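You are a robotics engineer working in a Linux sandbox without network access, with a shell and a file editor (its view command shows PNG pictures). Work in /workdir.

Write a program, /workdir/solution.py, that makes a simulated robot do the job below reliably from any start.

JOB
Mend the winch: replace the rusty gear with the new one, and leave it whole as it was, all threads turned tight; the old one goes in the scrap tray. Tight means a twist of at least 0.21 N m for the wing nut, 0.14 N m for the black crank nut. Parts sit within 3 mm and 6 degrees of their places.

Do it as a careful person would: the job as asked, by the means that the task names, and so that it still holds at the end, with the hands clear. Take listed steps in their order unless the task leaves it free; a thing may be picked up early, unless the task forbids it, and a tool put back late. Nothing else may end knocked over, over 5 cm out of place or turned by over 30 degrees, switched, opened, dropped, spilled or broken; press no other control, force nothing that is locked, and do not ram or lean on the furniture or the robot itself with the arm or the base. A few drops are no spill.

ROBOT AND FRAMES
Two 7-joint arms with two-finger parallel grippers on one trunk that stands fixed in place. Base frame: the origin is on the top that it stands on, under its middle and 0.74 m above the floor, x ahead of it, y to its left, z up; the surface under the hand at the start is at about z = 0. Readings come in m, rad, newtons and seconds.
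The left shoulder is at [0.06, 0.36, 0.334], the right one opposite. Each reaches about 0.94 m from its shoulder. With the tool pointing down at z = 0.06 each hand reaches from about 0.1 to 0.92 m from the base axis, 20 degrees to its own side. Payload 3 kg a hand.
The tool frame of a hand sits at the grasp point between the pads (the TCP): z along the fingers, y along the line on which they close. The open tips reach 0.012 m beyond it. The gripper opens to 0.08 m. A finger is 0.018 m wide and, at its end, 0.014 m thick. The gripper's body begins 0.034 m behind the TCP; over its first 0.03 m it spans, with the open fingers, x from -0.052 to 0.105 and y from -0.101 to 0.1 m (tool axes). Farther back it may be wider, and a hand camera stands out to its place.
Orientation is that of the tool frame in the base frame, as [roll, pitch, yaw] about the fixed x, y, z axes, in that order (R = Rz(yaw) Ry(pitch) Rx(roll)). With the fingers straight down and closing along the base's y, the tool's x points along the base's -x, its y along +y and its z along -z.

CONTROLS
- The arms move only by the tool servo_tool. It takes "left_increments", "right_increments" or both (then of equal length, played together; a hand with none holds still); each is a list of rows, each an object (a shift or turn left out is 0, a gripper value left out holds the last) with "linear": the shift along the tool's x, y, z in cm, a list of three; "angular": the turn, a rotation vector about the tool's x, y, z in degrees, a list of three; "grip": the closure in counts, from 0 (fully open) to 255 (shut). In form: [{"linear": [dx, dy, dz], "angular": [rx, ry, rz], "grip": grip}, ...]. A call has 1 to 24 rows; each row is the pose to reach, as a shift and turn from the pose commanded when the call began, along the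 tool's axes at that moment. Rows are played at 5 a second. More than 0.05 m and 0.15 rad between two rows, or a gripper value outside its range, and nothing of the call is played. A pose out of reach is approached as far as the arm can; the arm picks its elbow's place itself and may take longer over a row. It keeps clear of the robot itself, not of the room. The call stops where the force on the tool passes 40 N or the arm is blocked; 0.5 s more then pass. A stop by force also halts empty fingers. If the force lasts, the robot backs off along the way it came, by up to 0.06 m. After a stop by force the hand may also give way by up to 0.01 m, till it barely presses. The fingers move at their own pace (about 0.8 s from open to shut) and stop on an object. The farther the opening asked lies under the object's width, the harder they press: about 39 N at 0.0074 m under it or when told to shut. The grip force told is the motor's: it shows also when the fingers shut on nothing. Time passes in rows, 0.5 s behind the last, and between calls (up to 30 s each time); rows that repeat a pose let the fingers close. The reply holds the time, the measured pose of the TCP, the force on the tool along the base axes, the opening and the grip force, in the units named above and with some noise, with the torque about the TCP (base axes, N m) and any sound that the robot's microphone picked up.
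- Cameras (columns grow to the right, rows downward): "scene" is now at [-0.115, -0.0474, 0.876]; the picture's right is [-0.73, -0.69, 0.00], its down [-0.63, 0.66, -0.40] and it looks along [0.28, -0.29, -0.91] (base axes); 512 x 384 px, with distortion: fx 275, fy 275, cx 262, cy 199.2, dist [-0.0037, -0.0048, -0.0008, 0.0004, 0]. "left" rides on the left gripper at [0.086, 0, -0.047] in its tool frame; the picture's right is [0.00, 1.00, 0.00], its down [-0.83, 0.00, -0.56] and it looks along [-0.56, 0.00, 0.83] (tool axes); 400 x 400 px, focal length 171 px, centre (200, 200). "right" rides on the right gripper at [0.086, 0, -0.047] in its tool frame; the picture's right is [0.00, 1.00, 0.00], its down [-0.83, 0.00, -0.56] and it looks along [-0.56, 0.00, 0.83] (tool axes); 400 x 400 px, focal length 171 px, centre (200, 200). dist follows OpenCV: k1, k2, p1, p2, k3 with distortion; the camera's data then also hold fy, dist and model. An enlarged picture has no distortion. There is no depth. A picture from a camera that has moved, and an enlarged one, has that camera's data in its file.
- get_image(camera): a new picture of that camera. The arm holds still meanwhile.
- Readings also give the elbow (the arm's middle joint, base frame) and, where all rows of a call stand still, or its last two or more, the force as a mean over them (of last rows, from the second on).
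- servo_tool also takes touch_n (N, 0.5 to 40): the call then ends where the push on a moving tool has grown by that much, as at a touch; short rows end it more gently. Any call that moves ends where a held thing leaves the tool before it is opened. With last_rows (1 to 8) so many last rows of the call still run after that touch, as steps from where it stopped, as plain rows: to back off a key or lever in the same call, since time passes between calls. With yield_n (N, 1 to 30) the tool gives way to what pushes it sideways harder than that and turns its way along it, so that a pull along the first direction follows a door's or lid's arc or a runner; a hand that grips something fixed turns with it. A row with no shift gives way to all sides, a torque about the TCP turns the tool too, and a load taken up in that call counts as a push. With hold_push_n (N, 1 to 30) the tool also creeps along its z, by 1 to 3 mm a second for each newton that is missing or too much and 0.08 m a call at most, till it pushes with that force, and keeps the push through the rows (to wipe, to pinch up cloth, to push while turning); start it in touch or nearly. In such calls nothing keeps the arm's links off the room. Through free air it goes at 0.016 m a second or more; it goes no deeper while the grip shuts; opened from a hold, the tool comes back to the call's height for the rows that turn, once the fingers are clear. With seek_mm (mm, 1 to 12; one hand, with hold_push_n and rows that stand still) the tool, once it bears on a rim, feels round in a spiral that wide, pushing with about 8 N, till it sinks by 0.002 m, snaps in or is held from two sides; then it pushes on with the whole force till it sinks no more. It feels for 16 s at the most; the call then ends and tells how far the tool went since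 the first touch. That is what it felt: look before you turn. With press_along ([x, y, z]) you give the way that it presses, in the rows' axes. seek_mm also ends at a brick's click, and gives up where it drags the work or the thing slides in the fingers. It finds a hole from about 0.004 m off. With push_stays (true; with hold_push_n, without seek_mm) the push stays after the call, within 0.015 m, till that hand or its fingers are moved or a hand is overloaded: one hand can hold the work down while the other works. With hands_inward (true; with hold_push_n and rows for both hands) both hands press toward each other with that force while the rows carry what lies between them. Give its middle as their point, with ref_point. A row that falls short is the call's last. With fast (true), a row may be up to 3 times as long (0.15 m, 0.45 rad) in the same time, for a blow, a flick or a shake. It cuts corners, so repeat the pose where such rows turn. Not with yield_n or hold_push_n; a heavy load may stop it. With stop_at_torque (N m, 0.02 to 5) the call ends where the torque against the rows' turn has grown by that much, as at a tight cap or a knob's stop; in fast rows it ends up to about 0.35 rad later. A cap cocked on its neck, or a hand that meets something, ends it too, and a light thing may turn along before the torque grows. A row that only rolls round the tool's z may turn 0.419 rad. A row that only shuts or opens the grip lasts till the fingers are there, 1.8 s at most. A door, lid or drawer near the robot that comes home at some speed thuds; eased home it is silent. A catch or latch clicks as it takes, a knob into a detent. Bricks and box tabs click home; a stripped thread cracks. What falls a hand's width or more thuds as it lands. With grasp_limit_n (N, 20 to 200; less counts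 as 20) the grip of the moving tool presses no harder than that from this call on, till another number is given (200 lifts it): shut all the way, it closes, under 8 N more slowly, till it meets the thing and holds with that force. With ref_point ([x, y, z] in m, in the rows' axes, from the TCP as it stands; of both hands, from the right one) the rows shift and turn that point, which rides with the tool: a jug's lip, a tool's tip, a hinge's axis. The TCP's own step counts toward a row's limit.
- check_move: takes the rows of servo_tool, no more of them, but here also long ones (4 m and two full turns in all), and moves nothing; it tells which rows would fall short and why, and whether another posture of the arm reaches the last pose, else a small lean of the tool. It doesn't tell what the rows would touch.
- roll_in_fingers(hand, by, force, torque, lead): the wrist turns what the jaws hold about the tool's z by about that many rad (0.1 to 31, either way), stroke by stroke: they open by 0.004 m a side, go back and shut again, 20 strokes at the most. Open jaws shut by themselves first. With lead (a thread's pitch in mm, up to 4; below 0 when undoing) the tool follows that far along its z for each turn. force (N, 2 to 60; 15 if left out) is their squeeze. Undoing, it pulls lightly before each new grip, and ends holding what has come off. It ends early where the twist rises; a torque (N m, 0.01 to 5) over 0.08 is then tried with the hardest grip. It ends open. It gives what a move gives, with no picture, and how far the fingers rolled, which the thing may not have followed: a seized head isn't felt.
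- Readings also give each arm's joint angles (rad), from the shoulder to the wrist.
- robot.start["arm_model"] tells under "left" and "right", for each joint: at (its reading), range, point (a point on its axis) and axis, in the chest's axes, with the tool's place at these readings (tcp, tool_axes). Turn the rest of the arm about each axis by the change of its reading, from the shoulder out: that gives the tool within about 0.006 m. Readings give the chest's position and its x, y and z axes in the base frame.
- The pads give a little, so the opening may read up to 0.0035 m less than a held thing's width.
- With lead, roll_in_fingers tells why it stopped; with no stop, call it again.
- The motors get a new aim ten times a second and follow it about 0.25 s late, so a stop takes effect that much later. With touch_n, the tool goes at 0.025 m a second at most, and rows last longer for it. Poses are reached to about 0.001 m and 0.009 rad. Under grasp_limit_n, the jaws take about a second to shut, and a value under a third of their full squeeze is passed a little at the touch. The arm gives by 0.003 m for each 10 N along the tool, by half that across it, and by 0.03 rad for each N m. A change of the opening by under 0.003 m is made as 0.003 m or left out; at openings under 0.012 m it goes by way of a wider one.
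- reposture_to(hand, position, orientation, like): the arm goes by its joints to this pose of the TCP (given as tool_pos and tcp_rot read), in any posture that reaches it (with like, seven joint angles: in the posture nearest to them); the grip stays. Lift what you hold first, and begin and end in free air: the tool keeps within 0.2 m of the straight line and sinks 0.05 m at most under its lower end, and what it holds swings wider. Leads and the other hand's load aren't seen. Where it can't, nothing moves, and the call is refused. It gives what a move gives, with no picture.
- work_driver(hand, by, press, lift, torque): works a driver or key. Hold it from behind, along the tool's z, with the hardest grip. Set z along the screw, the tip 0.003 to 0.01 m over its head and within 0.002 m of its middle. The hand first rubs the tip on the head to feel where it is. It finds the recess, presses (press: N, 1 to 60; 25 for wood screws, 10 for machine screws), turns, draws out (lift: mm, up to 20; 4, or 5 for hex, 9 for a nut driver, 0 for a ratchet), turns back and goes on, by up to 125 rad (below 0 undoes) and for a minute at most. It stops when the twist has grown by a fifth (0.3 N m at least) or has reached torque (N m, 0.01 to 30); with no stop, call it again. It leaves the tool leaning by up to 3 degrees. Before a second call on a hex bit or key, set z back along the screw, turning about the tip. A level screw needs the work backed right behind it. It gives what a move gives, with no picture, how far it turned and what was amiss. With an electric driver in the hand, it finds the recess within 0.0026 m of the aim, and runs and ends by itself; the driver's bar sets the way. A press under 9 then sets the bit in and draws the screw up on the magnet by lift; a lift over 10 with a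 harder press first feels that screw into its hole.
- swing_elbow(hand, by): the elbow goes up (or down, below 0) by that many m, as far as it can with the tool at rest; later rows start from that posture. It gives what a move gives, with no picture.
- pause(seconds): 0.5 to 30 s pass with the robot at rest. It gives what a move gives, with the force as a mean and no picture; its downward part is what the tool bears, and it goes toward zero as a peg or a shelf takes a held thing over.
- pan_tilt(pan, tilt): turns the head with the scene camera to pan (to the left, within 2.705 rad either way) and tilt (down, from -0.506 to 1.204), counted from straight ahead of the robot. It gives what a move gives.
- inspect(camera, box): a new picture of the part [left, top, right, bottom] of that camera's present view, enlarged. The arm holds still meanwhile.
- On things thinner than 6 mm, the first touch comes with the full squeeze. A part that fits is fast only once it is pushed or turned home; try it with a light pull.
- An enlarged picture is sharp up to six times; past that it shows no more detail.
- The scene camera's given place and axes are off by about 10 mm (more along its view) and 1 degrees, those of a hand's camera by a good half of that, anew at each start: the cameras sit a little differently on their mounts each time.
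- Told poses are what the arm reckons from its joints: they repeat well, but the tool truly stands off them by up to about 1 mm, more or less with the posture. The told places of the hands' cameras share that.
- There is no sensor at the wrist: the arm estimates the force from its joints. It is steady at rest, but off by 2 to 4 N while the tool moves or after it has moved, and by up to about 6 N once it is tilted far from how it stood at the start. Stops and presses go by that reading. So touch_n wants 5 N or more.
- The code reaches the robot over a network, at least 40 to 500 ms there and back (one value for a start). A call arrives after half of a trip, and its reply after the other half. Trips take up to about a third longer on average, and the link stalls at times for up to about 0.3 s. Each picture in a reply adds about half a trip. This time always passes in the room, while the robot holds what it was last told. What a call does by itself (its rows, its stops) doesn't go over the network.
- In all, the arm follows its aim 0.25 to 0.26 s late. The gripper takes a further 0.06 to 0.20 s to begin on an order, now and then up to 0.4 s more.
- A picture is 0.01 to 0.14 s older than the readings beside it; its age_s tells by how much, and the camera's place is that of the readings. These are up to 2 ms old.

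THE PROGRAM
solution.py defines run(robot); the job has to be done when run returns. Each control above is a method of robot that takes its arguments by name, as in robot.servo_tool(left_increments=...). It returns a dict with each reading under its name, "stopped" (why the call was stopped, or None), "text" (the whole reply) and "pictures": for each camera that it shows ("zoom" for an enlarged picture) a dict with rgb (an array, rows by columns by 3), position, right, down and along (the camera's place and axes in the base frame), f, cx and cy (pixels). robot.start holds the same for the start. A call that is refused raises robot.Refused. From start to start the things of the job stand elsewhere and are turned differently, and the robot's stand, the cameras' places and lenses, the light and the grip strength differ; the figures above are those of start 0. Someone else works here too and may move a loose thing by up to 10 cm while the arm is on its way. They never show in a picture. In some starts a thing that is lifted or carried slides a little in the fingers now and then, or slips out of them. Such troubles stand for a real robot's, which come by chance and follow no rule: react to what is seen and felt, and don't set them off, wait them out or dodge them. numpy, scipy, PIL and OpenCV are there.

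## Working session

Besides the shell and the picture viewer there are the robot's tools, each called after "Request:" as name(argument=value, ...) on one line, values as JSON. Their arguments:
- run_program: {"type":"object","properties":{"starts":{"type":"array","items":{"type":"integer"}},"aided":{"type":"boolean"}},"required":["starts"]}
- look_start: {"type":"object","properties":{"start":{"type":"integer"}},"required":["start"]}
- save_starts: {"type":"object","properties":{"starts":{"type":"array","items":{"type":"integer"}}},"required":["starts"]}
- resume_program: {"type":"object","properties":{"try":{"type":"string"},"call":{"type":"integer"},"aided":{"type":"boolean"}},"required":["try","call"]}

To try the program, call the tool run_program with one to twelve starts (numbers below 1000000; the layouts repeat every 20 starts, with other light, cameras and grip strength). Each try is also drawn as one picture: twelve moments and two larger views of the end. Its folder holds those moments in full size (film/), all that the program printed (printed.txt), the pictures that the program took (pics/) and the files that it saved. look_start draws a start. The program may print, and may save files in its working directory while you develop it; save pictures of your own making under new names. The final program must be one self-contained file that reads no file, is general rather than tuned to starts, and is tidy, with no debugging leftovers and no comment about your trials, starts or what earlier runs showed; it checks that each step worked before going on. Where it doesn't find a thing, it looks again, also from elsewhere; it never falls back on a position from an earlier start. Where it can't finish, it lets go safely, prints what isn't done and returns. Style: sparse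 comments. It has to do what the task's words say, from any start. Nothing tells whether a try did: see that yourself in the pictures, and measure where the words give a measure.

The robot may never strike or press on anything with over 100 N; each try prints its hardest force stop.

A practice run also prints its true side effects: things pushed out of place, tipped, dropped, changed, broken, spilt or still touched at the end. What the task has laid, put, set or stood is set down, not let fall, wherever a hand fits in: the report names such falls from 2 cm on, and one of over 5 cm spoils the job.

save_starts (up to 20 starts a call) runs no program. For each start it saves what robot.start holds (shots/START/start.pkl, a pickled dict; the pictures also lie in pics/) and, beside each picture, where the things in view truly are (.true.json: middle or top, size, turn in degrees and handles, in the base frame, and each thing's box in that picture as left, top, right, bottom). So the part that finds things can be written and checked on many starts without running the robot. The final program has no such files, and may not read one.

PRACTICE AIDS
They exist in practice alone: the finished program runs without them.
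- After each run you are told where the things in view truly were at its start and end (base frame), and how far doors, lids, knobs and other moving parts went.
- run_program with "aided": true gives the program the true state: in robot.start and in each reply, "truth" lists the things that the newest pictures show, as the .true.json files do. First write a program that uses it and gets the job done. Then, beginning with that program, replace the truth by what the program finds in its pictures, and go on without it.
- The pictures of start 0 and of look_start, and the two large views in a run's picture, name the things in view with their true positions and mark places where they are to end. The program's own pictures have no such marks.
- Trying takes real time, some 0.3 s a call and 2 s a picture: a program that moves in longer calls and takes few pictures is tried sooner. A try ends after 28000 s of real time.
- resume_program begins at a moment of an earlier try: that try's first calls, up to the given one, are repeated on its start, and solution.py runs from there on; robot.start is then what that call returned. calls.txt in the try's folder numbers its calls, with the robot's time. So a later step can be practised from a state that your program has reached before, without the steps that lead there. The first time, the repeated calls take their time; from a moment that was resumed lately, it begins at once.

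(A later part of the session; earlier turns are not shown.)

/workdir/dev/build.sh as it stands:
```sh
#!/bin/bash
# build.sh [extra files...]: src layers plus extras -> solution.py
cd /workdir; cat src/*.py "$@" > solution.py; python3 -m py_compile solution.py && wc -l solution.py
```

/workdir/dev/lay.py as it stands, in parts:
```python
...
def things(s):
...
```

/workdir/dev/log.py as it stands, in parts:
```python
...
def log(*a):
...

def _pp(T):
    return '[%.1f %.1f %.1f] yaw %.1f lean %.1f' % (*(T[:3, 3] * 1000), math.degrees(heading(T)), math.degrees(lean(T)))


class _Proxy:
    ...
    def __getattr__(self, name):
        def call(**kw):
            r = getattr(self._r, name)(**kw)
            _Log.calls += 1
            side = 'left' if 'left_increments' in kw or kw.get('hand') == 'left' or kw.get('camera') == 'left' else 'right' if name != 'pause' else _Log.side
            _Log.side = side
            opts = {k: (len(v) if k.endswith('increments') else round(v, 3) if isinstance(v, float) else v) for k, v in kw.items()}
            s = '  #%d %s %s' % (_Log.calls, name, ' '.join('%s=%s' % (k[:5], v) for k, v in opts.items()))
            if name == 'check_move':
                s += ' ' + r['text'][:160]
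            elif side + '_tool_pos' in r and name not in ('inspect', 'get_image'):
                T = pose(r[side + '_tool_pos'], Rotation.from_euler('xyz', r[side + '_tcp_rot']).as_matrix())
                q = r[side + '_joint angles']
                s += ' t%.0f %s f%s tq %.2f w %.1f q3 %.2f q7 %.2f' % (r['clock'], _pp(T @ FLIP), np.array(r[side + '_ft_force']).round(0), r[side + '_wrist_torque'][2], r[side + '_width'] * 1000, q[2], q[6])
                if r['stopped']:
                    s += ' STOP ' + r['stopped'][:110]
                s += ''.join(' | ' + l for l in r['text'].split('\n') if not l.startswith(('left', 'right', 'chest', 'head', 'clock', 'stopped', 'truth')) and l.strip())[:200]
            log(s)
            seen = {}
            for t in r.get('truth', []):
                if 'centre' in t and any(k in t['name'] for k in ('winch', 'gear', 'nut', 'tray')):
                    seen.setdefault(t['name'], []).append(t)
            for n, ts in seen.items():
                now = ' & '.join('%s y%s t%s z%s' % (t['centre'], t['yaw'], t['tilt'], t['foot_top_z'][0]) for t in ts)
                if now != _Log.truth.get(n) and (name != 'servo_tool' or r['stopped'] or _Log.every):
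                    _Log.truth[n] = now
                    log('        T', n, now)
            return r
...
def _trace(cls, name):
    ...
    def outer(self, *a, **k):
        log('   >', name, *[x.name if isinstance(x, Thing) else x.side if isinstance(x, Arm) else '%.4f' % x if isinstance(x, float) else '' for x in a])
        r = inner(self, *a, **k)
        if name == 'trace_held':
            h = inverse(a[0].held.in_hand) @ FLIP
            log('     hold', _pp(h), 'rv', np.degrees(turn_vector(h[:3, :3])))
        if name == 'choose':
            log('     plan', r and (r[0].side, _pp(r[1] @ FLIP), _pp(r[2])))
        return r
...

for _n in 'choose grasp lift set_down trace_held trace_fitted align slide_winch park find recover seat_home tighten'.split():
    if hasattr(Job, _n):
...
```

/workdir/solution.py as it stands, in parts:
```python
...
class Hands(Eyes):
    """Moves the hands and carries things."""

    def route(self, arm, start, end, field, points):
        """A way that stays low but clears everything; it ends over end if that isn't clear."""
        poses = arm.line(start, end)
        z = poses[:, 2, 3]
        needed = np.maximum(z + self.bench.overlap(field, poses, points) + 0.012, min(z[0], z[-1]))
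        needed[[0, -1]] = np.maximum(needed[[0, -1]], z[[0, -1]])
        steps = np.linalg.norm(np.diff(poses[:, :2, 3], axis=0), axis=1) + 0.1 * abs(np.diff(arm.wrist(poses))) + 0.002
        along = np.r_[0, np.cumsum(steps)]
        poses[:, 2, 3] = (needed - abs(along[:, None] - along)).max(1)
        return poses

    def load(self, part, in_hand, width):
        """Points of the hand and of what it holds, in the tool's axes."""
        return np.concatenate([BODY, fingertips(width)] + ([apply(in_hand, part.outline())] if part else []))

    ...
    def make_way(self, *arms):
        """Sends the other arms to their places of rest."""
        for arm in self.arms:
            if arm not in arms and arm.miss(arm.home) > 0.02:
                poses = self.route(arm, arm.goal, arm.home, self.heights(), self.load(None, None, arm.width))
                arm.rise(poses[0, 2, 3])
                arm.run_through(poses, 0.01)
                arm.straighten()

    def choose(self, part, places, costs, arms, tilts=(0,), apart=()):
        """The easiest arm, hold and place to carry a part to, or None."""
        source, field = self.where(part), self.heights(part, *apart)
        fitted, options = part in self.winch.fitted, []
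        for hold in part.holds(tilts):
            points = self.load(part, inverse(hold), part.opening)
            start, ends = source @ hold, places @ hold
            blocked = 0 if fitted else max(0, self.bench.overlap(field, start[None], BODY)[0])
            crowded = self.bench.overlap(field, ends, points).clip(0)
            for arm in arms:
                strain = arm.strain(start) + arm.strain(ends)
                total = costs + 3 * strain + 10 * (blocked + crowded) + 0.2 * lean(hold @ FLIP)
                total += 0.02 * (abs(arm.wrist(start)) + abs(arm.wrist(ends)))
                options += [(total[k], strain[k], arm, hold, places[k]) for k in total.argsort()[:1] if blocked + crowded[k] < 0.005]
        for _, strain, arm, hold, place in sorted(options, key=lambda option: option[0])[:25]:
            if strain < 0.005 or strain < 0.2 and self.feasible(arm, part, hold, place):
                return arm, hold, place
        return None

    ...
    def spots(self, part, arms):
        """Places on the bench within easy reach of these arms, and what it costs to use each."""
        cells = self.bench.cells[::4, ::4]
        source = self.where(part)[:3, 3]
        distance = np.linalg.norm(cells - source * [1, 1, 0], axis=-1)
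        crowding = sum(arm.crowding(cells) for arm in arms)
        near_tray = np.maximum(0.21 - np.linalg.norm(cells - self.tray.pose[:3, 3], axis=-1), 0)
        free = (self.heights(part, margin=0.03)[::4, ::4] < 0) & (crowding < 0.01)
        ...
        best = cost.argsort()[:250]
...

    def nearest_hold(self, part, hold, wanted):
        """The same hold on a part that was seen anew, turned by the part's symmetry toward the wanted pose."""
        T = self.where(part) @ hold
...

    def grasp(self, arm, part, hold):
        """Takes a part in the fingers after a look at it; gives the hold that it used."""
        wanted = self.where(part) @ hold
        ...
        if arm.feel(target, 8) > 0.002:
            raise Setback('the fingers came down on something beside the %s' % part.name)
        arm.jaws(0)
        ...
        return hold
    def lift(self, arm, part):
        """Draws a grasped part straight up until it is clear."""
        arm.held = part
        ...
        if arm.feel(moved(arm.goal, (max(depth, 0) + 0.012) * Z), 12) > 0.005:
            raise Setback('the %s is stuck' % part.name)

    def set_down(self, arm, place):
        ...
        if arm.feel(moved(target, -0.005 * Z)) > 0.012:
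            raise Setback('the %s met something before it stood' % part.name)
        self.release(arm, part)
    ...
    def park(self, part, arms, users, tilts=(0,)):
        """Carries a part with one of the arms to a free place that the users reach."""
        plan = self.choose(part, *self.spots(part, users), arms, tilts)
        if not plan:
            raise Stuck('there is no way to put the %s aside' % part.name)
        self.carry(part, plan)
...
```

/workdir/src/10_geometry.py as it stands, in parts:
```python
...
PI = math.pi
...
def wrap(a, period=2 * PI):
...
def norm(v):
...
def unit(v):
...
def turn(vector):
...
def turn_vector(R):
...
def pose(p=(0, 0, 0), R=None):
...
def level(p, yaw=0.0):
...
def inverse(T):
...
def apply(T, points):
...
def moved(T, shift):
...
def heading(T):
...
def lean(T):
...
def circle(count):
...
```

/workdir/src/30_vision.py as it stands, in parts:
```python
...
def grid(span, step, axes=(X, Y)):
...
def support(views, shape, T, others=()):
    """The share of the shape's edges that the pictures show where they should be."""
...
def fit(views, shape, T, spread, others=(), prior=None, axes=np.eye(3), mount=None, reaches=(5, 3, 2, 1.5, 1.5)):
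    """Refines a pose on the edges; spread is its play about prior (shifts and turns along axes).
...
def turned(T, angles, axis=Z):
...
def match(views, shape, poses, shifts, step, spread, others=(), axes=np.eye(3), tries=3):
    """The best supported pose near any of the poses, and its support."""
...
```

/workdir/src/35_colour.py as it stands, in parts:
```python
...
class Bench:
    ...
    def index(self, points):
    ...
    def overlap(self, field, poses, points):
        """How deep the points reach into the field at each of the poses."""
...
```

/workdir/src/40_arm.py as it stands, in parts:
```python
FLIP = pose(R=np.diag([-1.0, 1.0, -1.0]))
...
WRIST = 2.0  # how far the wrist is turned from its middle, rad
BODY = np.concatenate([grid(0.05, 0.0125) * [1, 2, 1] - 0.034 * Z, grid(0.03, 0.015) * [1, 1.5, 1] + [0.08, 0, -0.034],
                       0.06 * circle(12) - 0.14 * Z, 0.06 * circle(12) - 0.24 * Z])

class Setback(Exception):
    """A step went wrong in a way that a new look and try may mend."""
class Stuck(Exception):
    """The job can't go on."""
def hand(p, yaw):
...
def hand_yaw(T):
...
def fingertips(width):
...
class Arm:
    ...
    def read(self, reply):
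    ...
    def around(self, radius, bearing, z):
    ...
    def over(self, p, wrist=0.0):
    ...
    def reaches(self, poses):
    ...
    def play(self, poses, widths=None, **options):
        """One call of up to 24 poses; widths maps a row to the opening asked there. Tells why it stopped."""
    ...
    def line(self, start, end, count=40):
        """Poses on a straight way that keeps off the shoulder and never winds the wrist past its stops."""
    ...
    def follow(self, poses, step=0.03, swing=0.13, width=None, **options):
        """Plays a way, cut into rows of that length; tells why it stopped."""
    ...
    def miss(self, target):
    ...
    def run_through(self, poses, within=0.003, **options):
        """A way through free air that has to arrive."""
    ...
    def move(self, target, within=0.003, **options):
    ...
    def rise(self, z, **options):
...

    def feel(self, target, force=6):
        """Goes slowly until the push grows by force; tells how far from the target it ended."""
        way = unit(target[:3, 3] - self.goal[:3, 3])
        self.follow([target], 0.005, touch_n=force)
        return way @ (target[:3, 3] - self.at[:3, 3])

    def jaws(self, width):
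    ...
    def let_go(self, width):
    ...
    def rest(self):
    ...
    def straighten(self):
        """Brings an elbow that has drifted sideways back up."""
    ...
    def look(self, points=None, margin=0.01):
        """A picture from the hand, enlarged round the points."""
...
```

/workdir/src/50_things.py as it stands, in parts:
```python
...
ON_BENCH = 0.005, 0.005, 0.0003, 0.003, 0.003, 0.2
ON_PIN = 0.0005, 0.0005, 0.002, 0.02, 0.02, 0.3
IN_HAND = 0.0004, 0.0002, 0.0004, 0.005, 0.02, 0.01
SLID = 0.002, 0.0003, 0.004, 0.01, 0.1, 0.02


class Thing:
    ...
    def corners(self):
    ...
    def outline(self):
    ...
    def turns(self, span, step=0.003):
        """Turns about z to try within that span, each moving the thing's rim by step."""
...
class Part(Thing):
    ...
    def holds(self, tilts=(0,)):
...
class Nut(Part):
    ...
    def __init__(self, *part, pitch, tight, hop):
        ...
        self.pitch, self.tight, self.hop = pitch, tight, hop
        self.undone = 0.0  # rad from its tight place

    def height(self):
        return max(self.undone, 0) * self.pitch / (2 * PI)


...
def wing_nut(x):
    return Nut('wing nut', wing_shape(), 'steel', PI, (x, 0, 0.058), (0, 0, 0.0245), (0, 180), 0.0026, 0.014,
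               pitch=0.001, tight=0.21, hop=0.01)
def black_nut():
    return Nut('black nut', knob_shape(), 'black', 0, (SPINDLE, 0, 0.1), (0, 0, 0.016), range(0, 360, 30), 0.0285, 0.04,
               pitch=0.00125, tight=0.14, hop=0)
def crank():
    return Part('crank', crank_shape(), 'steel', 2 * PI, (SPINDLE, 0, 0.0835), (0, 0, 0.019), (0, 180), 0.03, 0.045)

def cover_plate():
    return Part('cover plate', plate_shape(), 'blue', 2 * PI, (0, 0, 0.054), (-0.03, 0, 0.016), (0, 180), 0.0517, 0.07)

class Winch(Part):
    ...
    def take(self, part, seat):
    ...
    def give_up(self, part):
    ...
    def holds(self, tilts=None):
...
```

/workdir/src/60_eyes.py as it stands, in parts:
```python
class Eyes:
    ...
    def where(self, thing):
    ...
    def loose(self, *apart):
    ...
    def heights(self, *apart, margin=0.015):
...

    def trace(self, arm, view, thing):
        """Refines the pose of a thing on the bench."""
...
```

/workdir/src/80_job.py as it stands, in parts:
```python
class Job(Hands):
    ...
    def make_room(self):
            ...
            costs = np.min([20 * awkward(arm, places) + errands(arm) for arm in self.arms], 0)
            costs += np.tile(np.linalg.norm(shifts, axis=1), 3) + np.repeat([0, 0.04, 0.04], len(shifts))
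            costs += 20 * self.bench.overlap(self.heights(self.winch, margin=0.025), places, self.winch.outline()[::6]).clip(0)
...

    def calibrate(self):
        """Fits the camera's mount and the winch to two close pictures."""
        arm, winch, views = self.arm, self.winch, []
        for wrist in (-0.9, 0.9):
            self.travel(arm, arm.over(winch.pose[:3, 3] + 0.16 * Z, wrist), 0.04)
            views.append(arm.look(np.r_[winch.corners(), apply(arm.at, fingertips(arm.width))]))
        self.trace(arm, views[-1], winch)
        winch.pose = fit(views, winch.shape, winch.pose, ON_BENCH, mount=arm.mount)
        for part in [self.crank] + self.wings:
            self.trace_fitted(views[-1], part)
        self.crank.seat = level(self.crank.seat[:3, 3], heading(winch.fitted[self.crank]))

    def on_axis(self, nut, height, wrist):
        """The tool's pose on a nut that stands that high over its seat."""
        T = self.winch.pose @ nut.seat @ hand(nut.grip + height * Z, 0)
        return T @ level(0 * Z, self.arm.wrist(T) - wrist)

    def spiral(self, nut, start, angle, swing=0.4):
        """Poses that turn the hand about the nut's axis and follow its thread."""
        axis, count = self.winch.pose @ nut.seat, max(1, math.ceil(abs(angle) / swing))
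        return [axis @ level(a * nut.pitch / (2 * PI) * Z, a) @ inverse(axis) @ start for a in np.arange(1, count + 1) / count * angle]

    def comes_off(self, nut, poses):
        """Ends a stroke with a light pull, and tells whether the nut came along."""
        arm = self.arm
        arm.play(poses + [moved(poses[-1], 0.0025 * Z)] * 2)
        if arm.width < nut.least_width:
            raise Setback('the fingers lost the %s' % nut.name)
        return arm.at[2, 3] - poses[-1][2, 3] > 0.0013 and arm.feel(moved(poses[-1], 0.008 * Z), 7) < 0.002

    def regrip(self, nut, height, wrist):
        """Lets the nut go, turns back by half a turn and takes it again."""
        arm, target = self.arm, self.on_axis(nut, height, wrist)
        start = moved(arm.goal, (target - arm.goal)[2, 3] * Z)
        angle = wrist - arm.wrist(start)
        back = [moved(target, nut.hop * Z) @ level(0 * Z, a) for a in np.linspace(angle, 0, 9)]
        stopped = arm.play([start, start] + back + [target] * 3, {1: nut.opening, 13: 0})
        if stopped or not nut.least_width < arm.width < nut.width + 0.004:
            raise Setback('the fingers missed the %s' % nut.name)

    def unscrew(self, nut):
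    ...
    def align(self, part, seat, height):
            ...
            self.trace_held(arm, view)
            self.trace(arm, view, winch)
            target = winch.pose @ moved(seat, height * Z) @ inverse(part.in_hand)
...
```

```bash
cd /workdir; python3 - <<'E'
def sub(f,a,b,n=1):
    s=open(f).read(); assert s.count(a)>=1,(f,a); open(f,'w').write(s.replace(a,b) if n==0 else s.replace(a,b,n))
f='src/50_things.py'
sub(f,'(0, 0, 0.0245)','(0, 0, 0.024)'); sub(f,'(0, 0, 0.016), range','(0, 0, 0.0155), range'); sub(f,'(0, 0, 0.019)','(0, 0, 0.0185)'); sub(f,'(-0.03, 0, 0.016)','(-0.03, 0, 0.0155)')
sub(f,'''        self.undone = 0.0  # rad from its tight place

    def height(self):
        return max(self.undone, 0) * self.pitch / (2 * PI)
''','''        self.undone = 0.0  # rad from its tight place

    def height(self, turned=0.0):
        return np.clip(self.undone + turned, 0, THREAD) * self.pitch / (2 * PI)
''')
sub(f,'''SLID = 0.002, 0.0003, 0.004, 0.01, 0.1, 0.02
''','''SLID = 0.002, 0.0003, 0.004, 0.01, 0.1, 0.02
THREAD = 12 * PI  # the length of the winch's threads
''')
f='src/40_arm.py'
sub(f,'''BODY = np.concatenate([grid(0.05, 0.0125) * [1, 2, 1] - 0.034 * Z, grid(0.03, 0.015) * [1, 1.5, 1] + [0.08, 0, -0.034],
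                       0.06 * circle(12) - 0.14 * Z, 0.06 * circle(12) - 0.24 * Z])''',
'''BODY = np.concatenate([grid(0.05, 0.0125) * [1, 2, 1] - 0.028 * Z, grid(0.03, 0.015) * [1, 1.5, 1] + [0.08, 0, -0.028],
                       0.065 * circle(12) - 0.13 * Z, 0.075 * circle(12) - 0.2 * Z, 0.075 * circle(12) - 0.28 * Z])''')
sub(f,'''    def feel(self, target, force=6):
        """Goes slowly until the push grows by force; tells how far from the target it ended."""
        way = unit(target[:3, 3] - self.goal[:3, 3])
        self.follow([target], 0.005, touch_n=force)
        return way @ (target[:3, 3] - self.at[:3, 3])
''','''    def lower(self, target, force=6):
        """Goes slowly down until the push grows by force; tells how far over the target it ended."""
        self.goal = self.at
        self.follow([moved(target, max((self.at - target)[2, 3] - 0.003, 0) * Z), target], 0.005, touch_n=force)
        return (self.at - target)[2, 3]

    def pull(self, height, force):
        """Goes slowly up; tells whether nothing held the hand back."""
        target = moved(self.goal, height * Z)
        return not self.follow([target], 0.005, touch_n=force) and (target - self.at)[2, 3] < 0.002
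''')
f='src/60_eyes.py'
s=open(f).read()
s=s[:s.index('    def trace(self, arm, view, thing):')]+'''    def around(self, thing):
        """The shapes that may hide a thing."""
        held = [(arm.held.shape, arm.at @ arm.held.in_hand) for arm in self.arms if arm.held not in (None, thing)]
        return [(other.shape, other.pose) for other in self.loose(thing)] + held

    def trace(self, view, thing):
        """Refines the pose of a thing on the bench."""
        for span, reach, step in ((0.04 if thing is self.winch else 0.5, 0.008, 0.001), (0.5 if thing is self.winch else PI, 0.03, 0.002)):
            poses = turned(thing.pose, thing.turns(span, 3 * step))
            T, quality = match([view], thing.shape, poses, grid(reach, step), step, ON_BENCH, self.around(thing))
            if quality > 0.5:
                thing.pose = level(T[:3, 3] * [1, 1, 0], heading(T))
                return
        thing.lost = True
        raise Setback('the %s is not where it was' % thing.name)

    def trace_fitted(self, view, part):
        """Refines the turn of a part on the winch; tells how well it is seen there."""
        seat = self.winch.fitted[part]
        self.winch.give_up(part)
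        for span in (0.1, PI):
            poses = turned(self.winch.pose @ seat, part.turns(span))
            T, quality = match([view], part.shape, poses, grid(0.001, 0.001, (Z,)), 0.001, ON_PIN, self.around(part))
            if quality > 0.6:
                break
        self.winch.take(part, level(seat[:3, 3], heading(T) - heading(self.winch.pose)) if quality > 0.4 else seat)
        return quality

    def trace_held(self, arm, view):
        """Refines how the held part sits in the fingers; tells how well it is seen there."""
        part, axes, others = arm.held, arm.at[:3, :3], self.around(arm.held)
        T = fit([view], part.shape, arm.at @ part.in_hand, IN_HAND, others, axes=axes, reaches=(3, 2, 1.5))
        quality = support([view], part.shape, T, others)
        if quality < 0.65:
            poses = [arm.at @ pose(R=turn(tilt * Y)) @ part.in_hand for tilt in np.linspace(-0.6, 0.6, 25)]
            slid, better = match([view], part.shape, poses, grid(0.012, 0.001, axes.T[::2] * [[0.5], [1]]), 0.001, SLID, others, axes)
            if better > quality + 0.1:
                T, quality = slid, better
        if quality > 0.35:
            part.in_hand = inverse(arm.at) @ T
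        return quality

    def sight(self, arm, thing):
        """A close look at a thing that is about to be touched."""
        fitted = thing in self.winch.fitted
        whole = self.winch if fitted else thing
        view = arm.look(whole.corners(), 0.025)
        self.trace(view, whole)
        if fitted:
            self.trace_fitted(view, thing)

    def find(self, arm, thing):
        raise Stuck('the %s is lost' % thing.name)
'''
open(f,'w').write(s)
E
cat > src/70_hands.py <<'E'


TILTS = 0, 0.35, -0.35, 0.6, -0.6
OVER = 0.135  # empty fingers pass over the loose parts, wherever they are


class Hands(Eyes):
    """Moves the hands and carries things."""

    def route(self, arm, start, end, field, points):
        """A way that stays low but clears everything; it ends over end if that isn't clear."""
        poses = arm.line(start, end)
        z = poses[:, 2, 3]
        needed = np.maximum(z + self.bench.overlap(field, poses, points) + 0.01, min(z[0], z[-1]))
        needed[[0, -1]] = np.maximum(needed[[0, -1]], z[[0, -1]])
        steps = np.linalg.norm(np.diff(poses[:, :2, 3], axis=0), axis=1) + 0.1 * abs(np.diff(arm.wrist(poses))) + 0.002
        along = np.r_[0, np.cumsum(steps)]
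        poses[:, 2, 3] = (needed - abs(along[:, None] - along)).max(1)
        return poses

    def load(self, part, in_hand, width):
        """Points of the hand and of what it holds, in the tool's axes."""
        return np.concatenate([BODY, fingertips(width)] + ([apply(in_hand, part.outline())] if part else []))

    def go(self, arm, target, width=None, within=0.003):
        if not arm.held:
            arm.rise(min(OVER, target[2, 3]))
        points = self.load(arm.held, arm.held and arm.held.in_hand, max(width or 0, arm.width))
        poses = self.route(arm, arm.goal, target, self.heights(), points)
        arm.rise(poses[0, 2, 3])
        arm.run_through(poses, within, width=width)

    def make_way(self, *arms):
        """Sends the other arms to their places of rest."""
        for arm in self.arms:
            if arm not in arms and arm.miss(arm.home) > 0.02:
                self.go(arm, arm.home, within=0.01)
                arm.straighten()

    def travel(self, arm, target, width=None):
        self.make_way(arm)
        self.go(arm, target, width)

    def choose(self, part, places, costs, arms, tilts=(0,), apart=()):
        """The easiest arm, hold and place to carry a part to, or None."""
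        holder = [arm for arm in self.arms if arm.held is part]
        source = holder[0].goal @ part.in_hand if holder else self.where(part)
        field, options = self.heights(part, *apart), []
        for hold in [inverse(part.in_hand)] if holder else part.holds(tilts):
            points = self.load(part, inverse(hold), part.opening)
            start, ends = source @ hold, places @ hold
            blocked = 0 if holder or part in self.winch.fitted else max(0, self.bench.overlap(field, start[None], BODY)[0])
            crowded = self.bench.overlap(field, ends, points).clip(0)
            for arm in holder or arms:
                strain = arm.strain(ends) + (0 if holder else arm.strain(start))
                total = costs + 3 * strain + 10 * (blocked + crowded) + 0.2 * lean(hold @ FLIP)
                total += 0.02 * (abs(arm.wrist(start)) + abs(arm.wrist(ends)))
                options += [(total[k], strain[k], arm, hold, places[k]) for k in total.argsort()[:2] if blocked + crowded[k] < 0.003]
        for _, strain, arm, hold, place in sorted(options, key=lambda option: option[0])[:25]:
            if strain < 0.005 or strain < 0.2 and self.feasible(arm, part, source, hold, place):
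                return arm, hold, place
        return None

    def feasible(self, arm, part, source, hold, place):
        self.make_way(arm)
        start, end = source @ hold, place @ hold
        first = self.route(arm, arm.goal, start, self.heights(), self.load(None, None, part.opening))
        second = self.route(arm, start, end, self.heights(part), self.load(part, inverse(hold), part.width))
        return arm.reaches([*first[::5], start, *second[::5], end, moved(end, 0.04 * Z)])

    def spots(self, part, arms):
        """Places on the bench within easy reach of these arms, and what it costs to use each."""
        cells = self.bench.cells[::4, ::4]
        distance = np.linalg.norm(cells - self.where(part)[:3, 3] * [1, 1, 0], axis=-1)
        crowding = sum(arm.crowding(cells) for arm in arms)
        near_tray = np.maximum(0.21 - np.linalg.norm(cells - self.tray.pose[:3, 3], axis=-1), 0)
        free = (self.heights(part, margin=0.04)[::4, ::4] < 0) & (crowding < 0.01)
        cost = (distance + 10 * crowding + 2 * near_tray)[free]
        best = cost.argsort()[:250]
        return np.array([level(p, k * PI / 6) for p in cells[free][best] for k in range(12)]), np.repeat(cost[best], 12)

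    def nearest_hold(self, part, hold, wanted):
        """The same hold on a part that was seen anew, turned by the part's symmetry toward the wanted pose."""
        off = hand_yaw(wanted) - hand_yaw(self.where(part) @ hold)
        return level(0 * Z, off - (wrap(off, part.period) if part.period else 0)) @ hold

    def grasp(self, arm, part, hold):
        """Takes a part in the fingers after a look at it; gives the hold that it used."""
        wanted = self.where(part) @ hold
        self.travel(arm, moved(wanted, max(0.03, OVER - wanted[2, 3]) * Z), part.opening)
        while True:
            self.sight(arm, part)
            hold = self.nearest_hold(part, hold, wanted)
            target = self.where(part) @ hold
            gap = (arm.goal - target)[2, 3]
            arm.move(moved(target, gap * Z))
            if gap < 0.06:
                break
            arm.move(moved(target, 0.025 * Z))
        if arm.lower(target, 8) > 0.002:
            raise Setback('the fingers came down on something beside the %s' % part.name)
        arm.jaws(0)
        if not part.least_width < arm.width < part.width + 0.003:
            raise Setback('the fingers missed the %s' % part.name)
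        part.in_hand = pose(R=target[:3, :3].T @ arm.at[:3, :3]).T @ inverse(hold)
        part.in_hand[[0, 2], 3] = (inverse(arm.at) @ self.where(part))[[0, 2], 3]
        return hold

    def lift(self, arm, part):
        """Draws a grasped part straight up until it is clear."""
        arm.held = part
        if part in self.winch.fitted:
            part.pose = self.where(part)
            self.winch.give_up(part)
        depth = self.bench.overlap(self.heights(margin=0.01), arm.goal[None], apply(part.in_hand, part.outline()))[0]
        if not arm.pull(max(depth, 0) + 0.012, 12):
            raise Setback('the %s is stuck' % part.name)

    def set_down(self, arm, place):
        part = arm.held
        self.travel(arm, moved(place, 0.015 * Z) @ inverse(part.in_hand))
        self.trace_held(arm, arm.look(apply(arm.at @ part.in_hand, part.shape.corners()), 0.02))
        target = place @ inverse(part.in_hand)
        arm.move(moved(target, (arm.goal @ part.in_hand - place)[2, 3] * Z))
        if (arm.goal - target)[2, 3] > 0.03:
            arm.move(moved(target, 0.02 * Z))
        if arm.lower(moved(target, -0.005 * Z)) > 0.012:
            raise Setback('the %s met something before it stood' % part.name)
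        self.release(arm, part)
        part.pose = level(part.pose[:3, 3] * [1, 1, 0], heading(part.pose))

    def release(self, arm, part):
        arm.let_go(part.opening)
        arm.rise(arm.goal[2, 3] + 0.03)

    def take_up(self, part, plan):
        """Lifts a part as planned, unless it is in the hand; gives the place, as the hold now needs it."""
        arm, hold, place = plan
        if arm.held is not part:
            place = place @ hold @ inverse(self.grasp(arm, part, hold))
            self.lift(arm, part)
        return place

    def park(self, part, arms, users, tilts=(0,)):
        """Carries a part with one of the arms to a free place that the users reach."""
        plan = self.choose(part, *self.spots(part, users), arms, tilts)
        if not plan:
            raise Stuck('there is no way to put the %s aside' % part.name)
        self.set_down(plan[0], self.take_up(part, plan))
E
python3 - <<'E'
f='/workdir/src/80_job.py'
s=open(f).read()
head=s[:s.index('    def calibrate(self):')]
head=head.replace('np.repeat([0, 0.04, 0.04], len(shifts))','np.repeat([0, 0.08, 0.08], len(shifts))')
tail='''    def calibrate(self):
        """Fits the camera's mount and the winch to two close pictures."""
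        arm, winch, views = self.arm, self.winch, []
        for wrist in (-1.2, 1.2):
            self.travel(arm, arm.over(winch.pose[:3, 3] + 0.15 * Z, wrist), 0.04)
            views.append(arm.look(np.r_[winch.corners(), apply(arm.at, fingertips(arm.width))]))
        self.trace(views[-1], winch)
        T = fit(views, winch.shape, winch.pose, np.full(6, 0.01), mount=arm.mount)
        arm.mount.error[:3] += T[2, 3] * arm.mount.told[2, :3]
        winch.pose = level(T[:3, 3] * [1, 1, 0], heading(T))
        for part in [self.crank] + self.wings:
            self.trace_fitted(views[-1], part)
        self.crank.seat = winch.fitted[self.crank]

    def on_axis(self, nut, wrist, height):
        """The tool's pose on a nut that stands that high over its seat."""
        return self.arm.over(apply(self.winch.pose @ nut.seat, nut.grip + height * Z), wrist)

    def stroke(self, nut):
        """The wrist's ends of a half turn; a wing nut's lie so that the fingers open clear of the spindle."""
        middle = wrap(self.arm.wrist(self.winch.pose @ hand(nut.seat[:3, 3], PI / 2)), PI) if nut.period else 0
        return np.clip(middle, -0.8, 0.8) + np.array([-PI / 2, PI / 2])

    def spiral(self, nut, start, end, swing=0.4, lift=0.0):
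        """Poses that turn the hand about the nut's axis and follow its thread."""
        wrists = np.linspace(start, end, 1 + max(1, math.ceil(abs(end - start) / swing)))[1:]
        return [self.on_axis(nut, wrist, nut.height(wrist - start) + lift) for wrist in wrists]

    def note(self, nut, angle):
        nut.undone += angle
        self.winch.take(nut, level(nut.seat[:3, 3] + nut.height() * Z, hand_yaw(self.arm.at) - heading(self.winch.pose)))

    def comes_off(self):
        """Tells by a light pull whether the nut in the fingers is free."""
        arm = self.arm
        start, z = arm.goal, arm.at[2, 3]
        for height in (0.003, 0.005):
            arm.play([moved(start, (z - start[2, 3] + height) * Z)] * 2)
            if arm.at[2, 3] - z < height - 0.002:
                arm.play([start])
                return False
        return True

    def regrip(self, nut, start, end):
        """Lets the nut go, turns back and takes it again."""
        arm = self.arm
        here, there = (self.on_axis(nut, wrist, nut.height()) for wrist in (start, end))
        back = [self.on_axis(nut, wrist, nut.height() + nut.hop) for wrist in np.linspace(start, end, 9)]
        stopped = arm.play([here, here] + back + [there] * 3, {1: nut.opening, 13: 0})
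        if stopped or not nut.least_width < arm.width < nut.width + 0.003:
            raise Setback('the fingers missed the %s' % nut.name)

    def grasp_nut(self, nut, wrist):
        """Takes a nut on its thread with the wrist as near to that angle as it goes; gives the angle."""
        arm = self.arm
        angles = [arm.wrist(self.where(nut) @ hold) for hold in nut.holds()]
        best = np.argmin([abs(angle - wrist) + 10 * (abs(angle) > 2.45) for angle in angles])
        self.grasp(arm, nut, nut.holds()[best])
        return arm.wrist(arm.at)

    def unscrew(self, nut):
        arm, (low, high) = self.arm, self.stroke(nut)
        wrist = self.grasp_nut(nut, low)
        while nut.undone < 2 * THREAD:
            if arm.play(self.spiral(nut, wrist, high)):
                raise Setback('the hand was stopped on the %s' % nut.name)
            self.note(nut, high - wrist)
            if nut.undone > 0.85 * THREAD and self.comes_off():
                nut.in_hand = inverse(hand(nut.grip, 0))
                return self.lift(arm, nut)
            self.regrip(nut, high, low)
            wrist = low
        raise Stuck('the %s does not come off' % nut.name)

    def take_off(self, part):
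        if isinstance(part, Nut) and part in self.winch.fitted:
            self.unscrew(part)
        if part in self.winch.fitted or self.arm.held:
            self.park(part, [self.arm], [self.arm])

    def scrap(self):
        """Takes the rusty gear to the tray, by way of the bench if one hand can't do it."""
        old, tray = self.old, self.tray
        shifts = grid(0.03, 0.015) * [1.5, 1, 1]
        places = np.array([tray.pose @ level(shift + 0.004 * Z, yaw) for shift in shifts for yaw in np.arange(12) * PI / 6])
        costs = np.repeat(np.linalg.norm(shifts, axis=1), 12)
        plan = None
        if old in self.winch.fitted:
            plan = self.choose(old, places, costs, [self.arm], apart=[tray])
            if not plan:
                self.park(old, [self.arm], self.arms)
        plan = plan or self.choose(old, places, costs, self.arms, TILTS, [tray])
        if not plan:
            raise Stuck('no hand reaches the scrap tray')
        self.set_down(plan[0], self.take_up(old, plan))

    def fetch(self, part, seats):
        """Picks a part up and carries it over the one of these seats that suits the wrist best."""
        arm = self.arm
        places = np.array([self.winch.pose @ seat for seat in seats])
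        plan = self.choose(part, places, np.zeros(len(places)), [arm], apart=[self.winch])
        if not plan:
            self.park(part, self.arms, self.arms, TILTS)
            raise Setback('the %s is hard to reach' % part.name)
        place = self.take_up(part, plan)
        self.travel(arm, place @ inverse(part.in_hand))
        return inverse(self.winch.pose) @ place

    def align(self, part, seat, height):
        """Brings the held part that high over its seat, by pictures that show both."""
        arm, winch = self.arm, self.winch
        for _ in range(3):
            view = arm.look(np.r_[apply(arm.at @ part.in_hand, part.shape.corners()), winch.corners()])
            if self.trace_held(arm, view) < 0.4:
                raise Setback('the %s sits badly in the fingers' % part.name)
            self.trace(view, winch)
            target = winch.pose @ moved(seat, height * Z) @ inverse(part.in_hand)
            if arm.miss(target) < 0.002:
                return
            arm.goal = arm.at
            arm.move(moved(target, max((arm.goal - target)[2, 3], 0) * Z))
            arm.move(target)

    def put_on(self, part):
        arm, winch = self.arm, self.winch
        seat = level(part.seat[:3, 3], heading(self.crank.seat) if part in (self.crank, self.new) else 0)
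        seat = self.fetch(part, turned(seat, np.arange(0, 6, part.period)))
        self.align(part, seat, PIN_TOP + 0.005 - seat[2, 3])
        short = arm.lower(winch.pose @ moved(seat, -0.004 * Z) @ inverse(part.in_hand)) - 0.004
        if short > 0.002:
            raise Stuck('the %s does not go home (%.4f)' % (part.name, short))
        self.release(arm, part)
        winch.take(part, seat)

    def start_thread(self, nut):
        """Sets a nut on its thread and gives it the first half turn."""
        arm, winch, (low, high) = self.arm, self.winch, self.stroke(nut)
        nut.undone = THREAD
        seat = inverse(winch.pose) @ self.on_axis(nut, high, 0) @ inverse(hand(nut.grip, 0))
        self.fetch(nut, turned(seat, np.arange(0, 6, nut.period or PI / 6)))
        seat = inverse(winch.pose) @ self.on_axis(nut, high, 0) @ nut.in_hand
        seat = level(nut.seat[:3, 3], heading(seat))
        self.travel(arm, winch.pose @ seat @ inverse(nut.in_hand))
        self.align(nut, seat, nut.height() + 0.008)
        offset = inverse(hand(nut.grip, 0)) @ level(0 * Z, heading(FLIP @ nut.in_hand) * 0)
        centred = lambda T: winch.pose @ level((inverse(winch.pose) @ T)[:3, 3] - nut.grip, hand_yaw(T) - heading(winch.pose) + heading(seat) - hand_yaw(inverse(winch.pose) @ self.on_axis(nut, high, 0))) @ inverse(nut.in_hand)
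        gap = arm.lower(centred(self.on_axis(nut, high, 0)), 5) - nut.height()
        arm.play([centred(T) for T in self.spiral(nut, high, high, 1, gap - 0.001) + self.spiral(nut, high, low, 0.2, gap - 0.001)])
        if self.comes_off():
            raise Stuck('the %s did not catch the thread' % nut.name)
        arm.held = None
        self.note(nut, low - high)
        self.regrip(nut, low, high)
        return high

    def twist(self, nut):
        """How hard the fingers twist the nut: the change of the wrist's reading as they let go."""
        arm = self.arm
        arm.rest()
        loaded = arm.twist
        arm.jaws(nut.width + 0.005)
        arm.rest()
        return loaded - arm.twist

    def screw_on(self, nut):
        arm, (low, high) = self.arm, self.stroke(nut)
        wrist = self.grasp_nut(nut, high) if nut in self.winch.fitted else self.start_thread(nut)
        while nut.undone > -THREAD / 2:
            if nut.undone > 0.5:
                poses = self.spiral(nut, wrist, max(low, wrist - nut.undone + 0.3))
            else:
                poses = self.spiral(nut, wrist, low, 0.05)[:24]
            stopped = arm.play(poses, stop_at_torque=1.4 * nut.tight)
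            self.note(nut, arm.wrist(arm.goal) - wrist)
            wrist = arm.wrist(arm.goal)
            if stopped:
                twist = self.twist(nut)
                print(nut.name, 'twist %.2f at %.0f' % (twist, math.degrees(nut.undone)))
                if twist > 1.4 * nut.tight:
                    return arm.rise(arm.goal[2, 3] + 0.03)
                arm.jaws(0)
            if wrist < low + 0.1:
                self.regrip(nut, wrist, wrist + PI)
                wrist += PI
        raise Stuck('the %s does not get tight' % nut.name)

    def steps(self):
        steps = [(self.survey,), (self.make_room,), (self.calibrate,)]
        steps += [(self.take_off, part) for part in self.stack[::-1]] + [(self.scrap,)]
        steps += [(self.screw_on if isinstance(part, Nut) else self.put_on, part) for part in [self.new] + self.stack]
        return steps + [(self.put_back,), (self.make_way,)]

    def recover(self):
        for arm in self.arms:
            arm.goal = arm.at
            if not arm.held and arm.at[2, 3] < OVER:
                arm.jaws(arm.width + 0.006)
                arm.rise(OVER)
        for thing in self.loose():
            if thing.lost:
                self.find(self.arm, thing)

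    def do(self, step, *parts):
        for attempt in range(3):
            try:
                if attempt:
                    self.recover()
                return step(*parts)
            except Setback as trouble:
                print(trouble)
        raise Stuck('too many setbacks')


def run(robot):
    job = Job(robot)
    try:
        for step in job.steps():
            job.do(*step)
    except Stuck as trouble:
        print('Not done:', trouble)
'''
open(f,'w').write(head+tail)
E
sed -i 's/^STUD, SPINDLE, DRUM = .*/STUD, SPINDLE, DRUM, PIN_TOP = 0.076, 0.029, -0.025, 0.109/' src/20_shapes.py; grep -n "PIN_TOP" src/*.py | head -3; grep -h "STOP" runs/02*/log.txt | head -1; grep -rh "row's line" runs/*/printed.txt | head -3 | cut -c1-600
```

```text
src/20_shapes.py:4:STUD, SPINDLE, DRUM, PIN_TOP = 0.076, 0.029, -0.025, 0.109
src/80_job.py:190:        self.align(part, seat, PIN_TOP + 0.005 - seat[2, 3])
  #62 servo_tool right=3 touch=6 t161 [366.8 -58.2 12.7] yaw 150.0 lean 0.6 f[0. 1. 2.] tq -0.17 w 29.5 q3 0.25 q7 -1.44 STOP stopped in row 3 (right hand): the force on the tool changed by as much as was asked; the commanded pose now l
set t 201.6 p [156.6 165.6  14.2] yaw -45.8 f [-0.1 -0.9  0.3] tq [-0.03 -0.12 -0.12] w 0.0292 g 39.0 stop stopped in row 4 (right hand): the force on the tool changed by as much as was asked; the commanded pose now lies on the row's line, as far along as the tool got ["stopped in row 4 (right hand): the force on the tool changed by as much as was asked; the commanded pose now lies on the row's line, as far along as the tool got"]
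set t 218.5 p [199.6 -19.9  17.3] yaw -45.6 f [ 0.6 -0.6  1.2] tq [ 0.06 -0.26 -0.06] w 0.0317 g 39.4 stop stopped in row 6 (right hand): the force on the tool changed by as much as was asked; the commanded pose now lies on the row's line, as far along as the tool got ["stopped in row 6 (right hand): the force on the tool changed by as much as was asked; the commanded pose now lies on the row's line, as far along as the tool got"]
set t 133.2 p [200.7 190.3  16.2] e [0. 0. 0.] yaw -4.8 e 0.00 f [-0.1 -0.5  0.9] tq [ 0.01 -0.11 -0.09] w 0.0281 q3 0.16 q7 1.56 stopped in row 4 (right hand): the force on the tool changed by as much as was asked; the commanded pose now lies on the row's line, as far along as the tool got 
```

```bash
cd /workdir; python3 - <<'E'
def sub(f,a,b,n=1):
    s=open(f).read(); assert s.count(a)>=1,(f,a); open(f,'w').write(s.replace(a,b) if n==0 else s.replace(a,b,n))
f='src/80_job.py'
s=open(f).read()
a=s.index('    def start_thread'); b=s.index('    def twist')
s=s[:a]+'''    def start_thread(self, nut):
        """Sets a nut on its thread and gives it the first half turn."""
        arm, (low, high) = self.arm, self.stroke(nut)
        nut.undone = THREAD
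        self.fetch(nut, turned(nut.seat, np.arange(0, 6, nut.period or PI / 6)))
        hold = hand(nut.grip, hand_yaw(inverse(nut.in_hand)))
        self.travel(arm, self.on_axis(nut, high, 0))
        self.align(nut, inverse(self.winch.pose) @ self.on_axis(nut, high, 0) @ inverse(hold), nut.height() + 0.008)
        skew = inverse(nut.in_hand @ hold)
        lift = arm.lower(self.on_axis(nut, high, 0) @ skew, 5) - nut.height() - 0.001
        arm.play([T @ skew for T in self.spiral(nut, high, high, 1, lift) + self.spiral(nut, high, low, 0.2, lift)])
        if self.comes_off():
            raise Stuck('the %s did not catch the thread' % nut.name)
        arm.held = None
        self.note(nut, low - high)
        self.regrip(nut, low, high)
        return high

'''+s[b:]
open(f,'w').write(s)
sub(f,'''        while nut.undone > -THREAD / 2:''','''        limit = 1.4 * nut.tight
        while nut.undone > -THREAD / 2:''')
sub(f,'stop_at_torque=1.4 * nut.tight)','stop_at_torque=limit)')
sub(f,'''                arm.jaws(0)
            if wrist''','''                arm.jaws(0)
                limit += 0.05
            if wrist''')
sub('src/70_hands.py','''        part.in_hand = pose(R=target[:3, :3].T @ arm.at[:3, :3]).T @ inverse(hold)
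        part.in_hand[[0, 2], 3] = (inverse(arm.at) @ self.where(part))[[0, 2], 3]
''','''        off = inverse(arm.at) @ target
        part.in_hand = pose(off[:3, 3] * [1, 0, 1], turn(turn_vector(off[:3, :3]) * Y)) @ inverse(hold)
''')
sub('dev/log.py',"for _n in 'choose grasp lift set_down trace_held trace_fitted align slide_winch park find recover seat_home tighten'.split():",
"for _n in 'choose grasp lift set_down trace_held trace_fitted align slide_winch park find recover seat_home twist start_thread swing_crank erect'.split():")
sub('dev/log.py',"""            log('     hold', _pp(h), 'rv', np.degrees(turn_vector(h[:3, :3])))""",
"""            d = a[0].held.in_hand @ inverse(before)
            log('     hold', _pp(h), 'q %.2f' % r, 'change', d[:3, 3] * 1000, np.degrees(turn_vector(d[:3, :3])), 'world', _pp(a[0].at @ a[0].held.in_hand))
        if name == 'twist':
            log('     twist %.2f' % r)""")
sub('dev/log.py',"""        r = inner(self, *a, **k)
""","""        before = name == 'trace_held' and a[0].held.in_hand
        r = inner(self, *a, **k)
""")
sub('dev/log.py',"""def _pp(T):""","""_print = print


def print(*a, **k):
    if 'file' not in k:
        log('!!', *a)
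    _print(*a, **k)


def _pp(T):""")
sub('dev/log.py',"s += ' STOP ' + r['stopped'][:110]","s += ' STOP ' + r['stopped'].replace('the force on the tool changed by as much as was asked', 'touch').replace(\"the commanded pose now lies on the row's line, as far along as the tool got\", 'line').replace('stopped in ', '')[:150]")
E
sed -i 's/self.trace(arm, view, /self.trace(view, /' src/*.py; dev/build.sh dev/log.py
```

```text
1558 solution.py
```

Request:
run_program(starts=[12,5,10,16], aided=true)

```text
start 12: the program ran to its end; ended at 467 s after 224 calls; force stops 2, the hardest at 50 N; side effects: winch gear is still touched; picture: runs/022_start12/film.png
truly, at the start (base frame, m): winch frame middle [0.239, 0.015, 0.055], turned -75.0 degrees; new gear middle [0.397, -0.225, 0.044], turned 94.0 degrees; winch cover plate middle [0.239, 0.015, 0.06], turned -75.0 degrees; winch crank middle [0.281, -0.004, 0.106], turned -75.0 degrees; black crank nut middle [0.247, -0.013, 0.108], turned -75.0 degrees; winch scrap top [0.342, -0.468, 0.004], turned -58.0 degrees; leaflet middle [0.59, -0.085, 0.133], turned -98.0 degrees; scrap tray middle [0.342, -0.468, 0.018], turned -58.0 degrees; oil can middle [0.63, 0.28, 0.093], turned -75.0 degrees
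truly, at the end (base frame, m): winch frame middle [0.237, 0.007, 0.055], turned -76.0 degrees; new gear middle [0.244, -0.023, 0.163], turned 163.0 degrees; winch cover plate middle [0.329, 0.221, 0.006], turned -29.0 degrees; winch crank middle [0.374, 0.07, 0.024], turned 32.0 degrees; wing nut middle [0.29, 0.159, 0.01], turned 30.0 degrees; wing nut middle [0.351, 0.0, 0.01], turned 0.0 degrees; black crank nut middle [0.37, -0.059, 0.008], turned -117.0 degrees; rusty gear middle [0.36, -0.456, 0.048], turned -177.0 degrees; winch scrap top [0.342, -0.468, 0.004], turned -58.0 degrees; leaflet middle [0.59, -0.085, 0.133], turned -98.0 degrees; oil can middle [0.63, 0.28, 0.093], turned -75.0 degrees
the hand was stopped on the wing nut
the hand was stopped on the wing nut
the new gear sits badly in the fingers
the new gear sits badly in the fingers
the new gear sits badly in the fingers
Not done: too many setbacks
steps 10

start 5: the program ran to its end; ended at 389 s after 167 calls; force stops 0; side effects: winch plate is still touched; winch wing is still touched; picture: runs/022_start5/film.png
truly, at the start (base frame, m): winch frame middle [0.337, 0.196, 0.055], turned -95.0 degrees; new gear middle [0.358, 0.058, 0.044], turned 88.0 degrees; winch cover plate middle [0.337, 0.196, 0.06], turned -95.0 degrees; winch crank middle [0.37, 0.164, 0.106], turned -95.0 degrees; wing nut middle [0.343, 0.272, 0.067], turned -95.0 degrees; wing nut middle [0.331, 0.12, 0.067], turned -95.0 degrees; black crank nut middle [0.334, 0.167, 0.108], turned -95.0 degrees; rusty gear middle [0.335, 0.167, 0.056], turned -95.0 degrees; winch scrap top [0.291, -0.176, 0.004], turned -85.0 degrees; leaflet middle [0.557, 0.156, 0.133], turned -86.0 degrees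; oil can middle [0.63, 0.58, 0.093], turned -75.0 degrees; wire brush middle [0.62, -0.32, 0.02], turned -98.0 degrees
truly, at the end (base frame, m): winch frame middle [0.337, 0.196, 0.055], turned -95.0 degrees; new gear middle [0.358, 0.058, 0.044], turned 88.0 degrees; winch cover plate middle [0.337, 0.195, 0.06], turned -95.0 degrees; winch crank middle [0.26, 0.024, 0.024], turned -118.0 degrees; wing nut middle [0.224, 0.16, 0.025], turned 180.0 degrees; wing nut middle [0.168, 0.123, 0.01], turned -60.0 degrees; black crank nut middle [0.229, 0.1, 0.008], turned -88.0 degrees; rusty gear middle [0.334, 0.167, 0.056], turned -93.0 degrees; winch scrap top [0.291, -0.176, 0.004], turned -85.0 degrees; leaflet middle [0.557, 0.156, 0.133], turned -86.0 degrees; scrap tray middle [0.291, -0.176, 0.018], turned -85.0 degrees; oil can middle [0.63, 0.58, 0.093], turned -75.0 degrees
the wing nut met something before it stood
Not done: there is no way to put the wing nut aside
steps 7

start 10: the program ran to its end; ended at 526 s after 252 calls; force stops 0; side effects: winch plate is still touched; picture: runs/022_start10/film.png
truly, at the start (base frame, m): winch frame middle [0.34, 0.05, 0.055], turned -21.0 degrees; new gear middle [0.476, -0.262, 0.044], turned -30.0 degrees; winch cover plate middle [0.34, 0.05, 0.06], turned -21.0 degrees; winch crank middle [0.38, 0.073, 0.106], turned -21.0 degrees; black crank nut middle [0.367, 0.04, 0.108], turned -21.0 degrees; winch scrap top [0.151, -0.19, 0.004], turned 154.0 degrees; leaflet middle [0.601, 0.009, 0.133], turned -83.0 degrees; oil can middle [0.63, 0.38, 0.093], turned -75.0 degrees; wire brush middle [0.62, -0.52, 0.02], turned -98.0 degrees
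truly, at the end (base frame, m): winch frame middle [0.339, 0.05, 0.055], turned -21.0 degrees; new gear middle [0.366, 0.039, 0.056], turned -22.0 degrees; winch cover plate middle [0.339, 0.049, 0.125], turned -21.0 degrees; winch crank middle [0.279, -0.037, 0.024], turned -119.0 degrees; wing nut middle [0.331, 0.218, 0.01], turned 120.0 degrees; black crank nut middle [0.369, -0.08, 0.008], turned -118.0 degrees; rusty gear middle [0.156, -0.179, 0.048], turned 179.0 degrees; winch scrap top [0.151, -0.19, 0.004], turned 154.0 degrees; leaflet middle [0.601, 0.009, 0.133], turned -83.0 degrees; scrap tray middle [0.151, -0.19, 0.018], turned 154.0 degrees; oil can middle [0.63, 0.38, 0.093], turned -75.0 degrees
the fingers missed the rusty gear
the new gear sits badly in the fingers
the winch is not where it was
Not done: the winch is lost
steps 11

start 16: the program ran to its end; ended at 507 s after 212 calls; force stops 0; side effects: winch gear is still touched; picture: runs/022_start16/film.png
truly, at the start (base frame, m): winch frame middle [0.305, 0.074, 0.055], turned -118.0 degrees; new gear middle [0.255, -0.175, 0.044], turned -40.0 degrees; winch cover plate middle [0.305, 0.074, 0.06], turned -118.0 degrees; winch crank middle [0.323, 0.032, 0.106], turned -118.0 degrees; wing nut middle [0.34, 0.141, 0.067], turned -118.0 degrees; wing nut middle [0.27, 0.007, 0.067], turned -118.0 degrees; black crank nut middle [0.292, 0.048, 0.108], turned -118.0 degrees; winch scrap top [0.112, -0.153, 0.004], turned -169.0 degrees; leaflet middle [0.589, -0.09, 0.133], turned -81.0 degrees; oil can middle [0.63, 0.38, 0.093], turned -75.0 degrees
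truly, at the end (base frame, m): winch frame middle [0.305, 0.075, 0.055], turned -117.0 degrees; new gear middle [0.294, 0.048, 0.143], turned 3.0 degrees; winch cover plate middle [0.431, 0.239, 0.006], turned -60.0 degrees; winch crank middle [0.4, -0.137, 0.024], turned -122.0 degrees; wing nut middle [0.349, 0.239, 0.01], turned -90.0 degrees; wing nut middle [0.349, -0.059, 0.01], turned 150.0 degrees; black crank nut middle [0.19, 0.081, 0.008], turned 35.0 degrees; rusty gear middle [0.153, -0.12, 0.048], turned -139.0 degrees; winch scrap top [0.112, -0.153, 0.004], turned -169.0 degrees; scrap tray middle [0.112, -0.153, 0.018], turned -169.0 degrees; leaflet middle [0.589, -0.09, 0.133], turned -81.0 degrees; wire brush middle [0.62, -0.52, 0.02], turned -98.0 degrees
Not done: the new gear does not go home (0.0873)
steps 10
```

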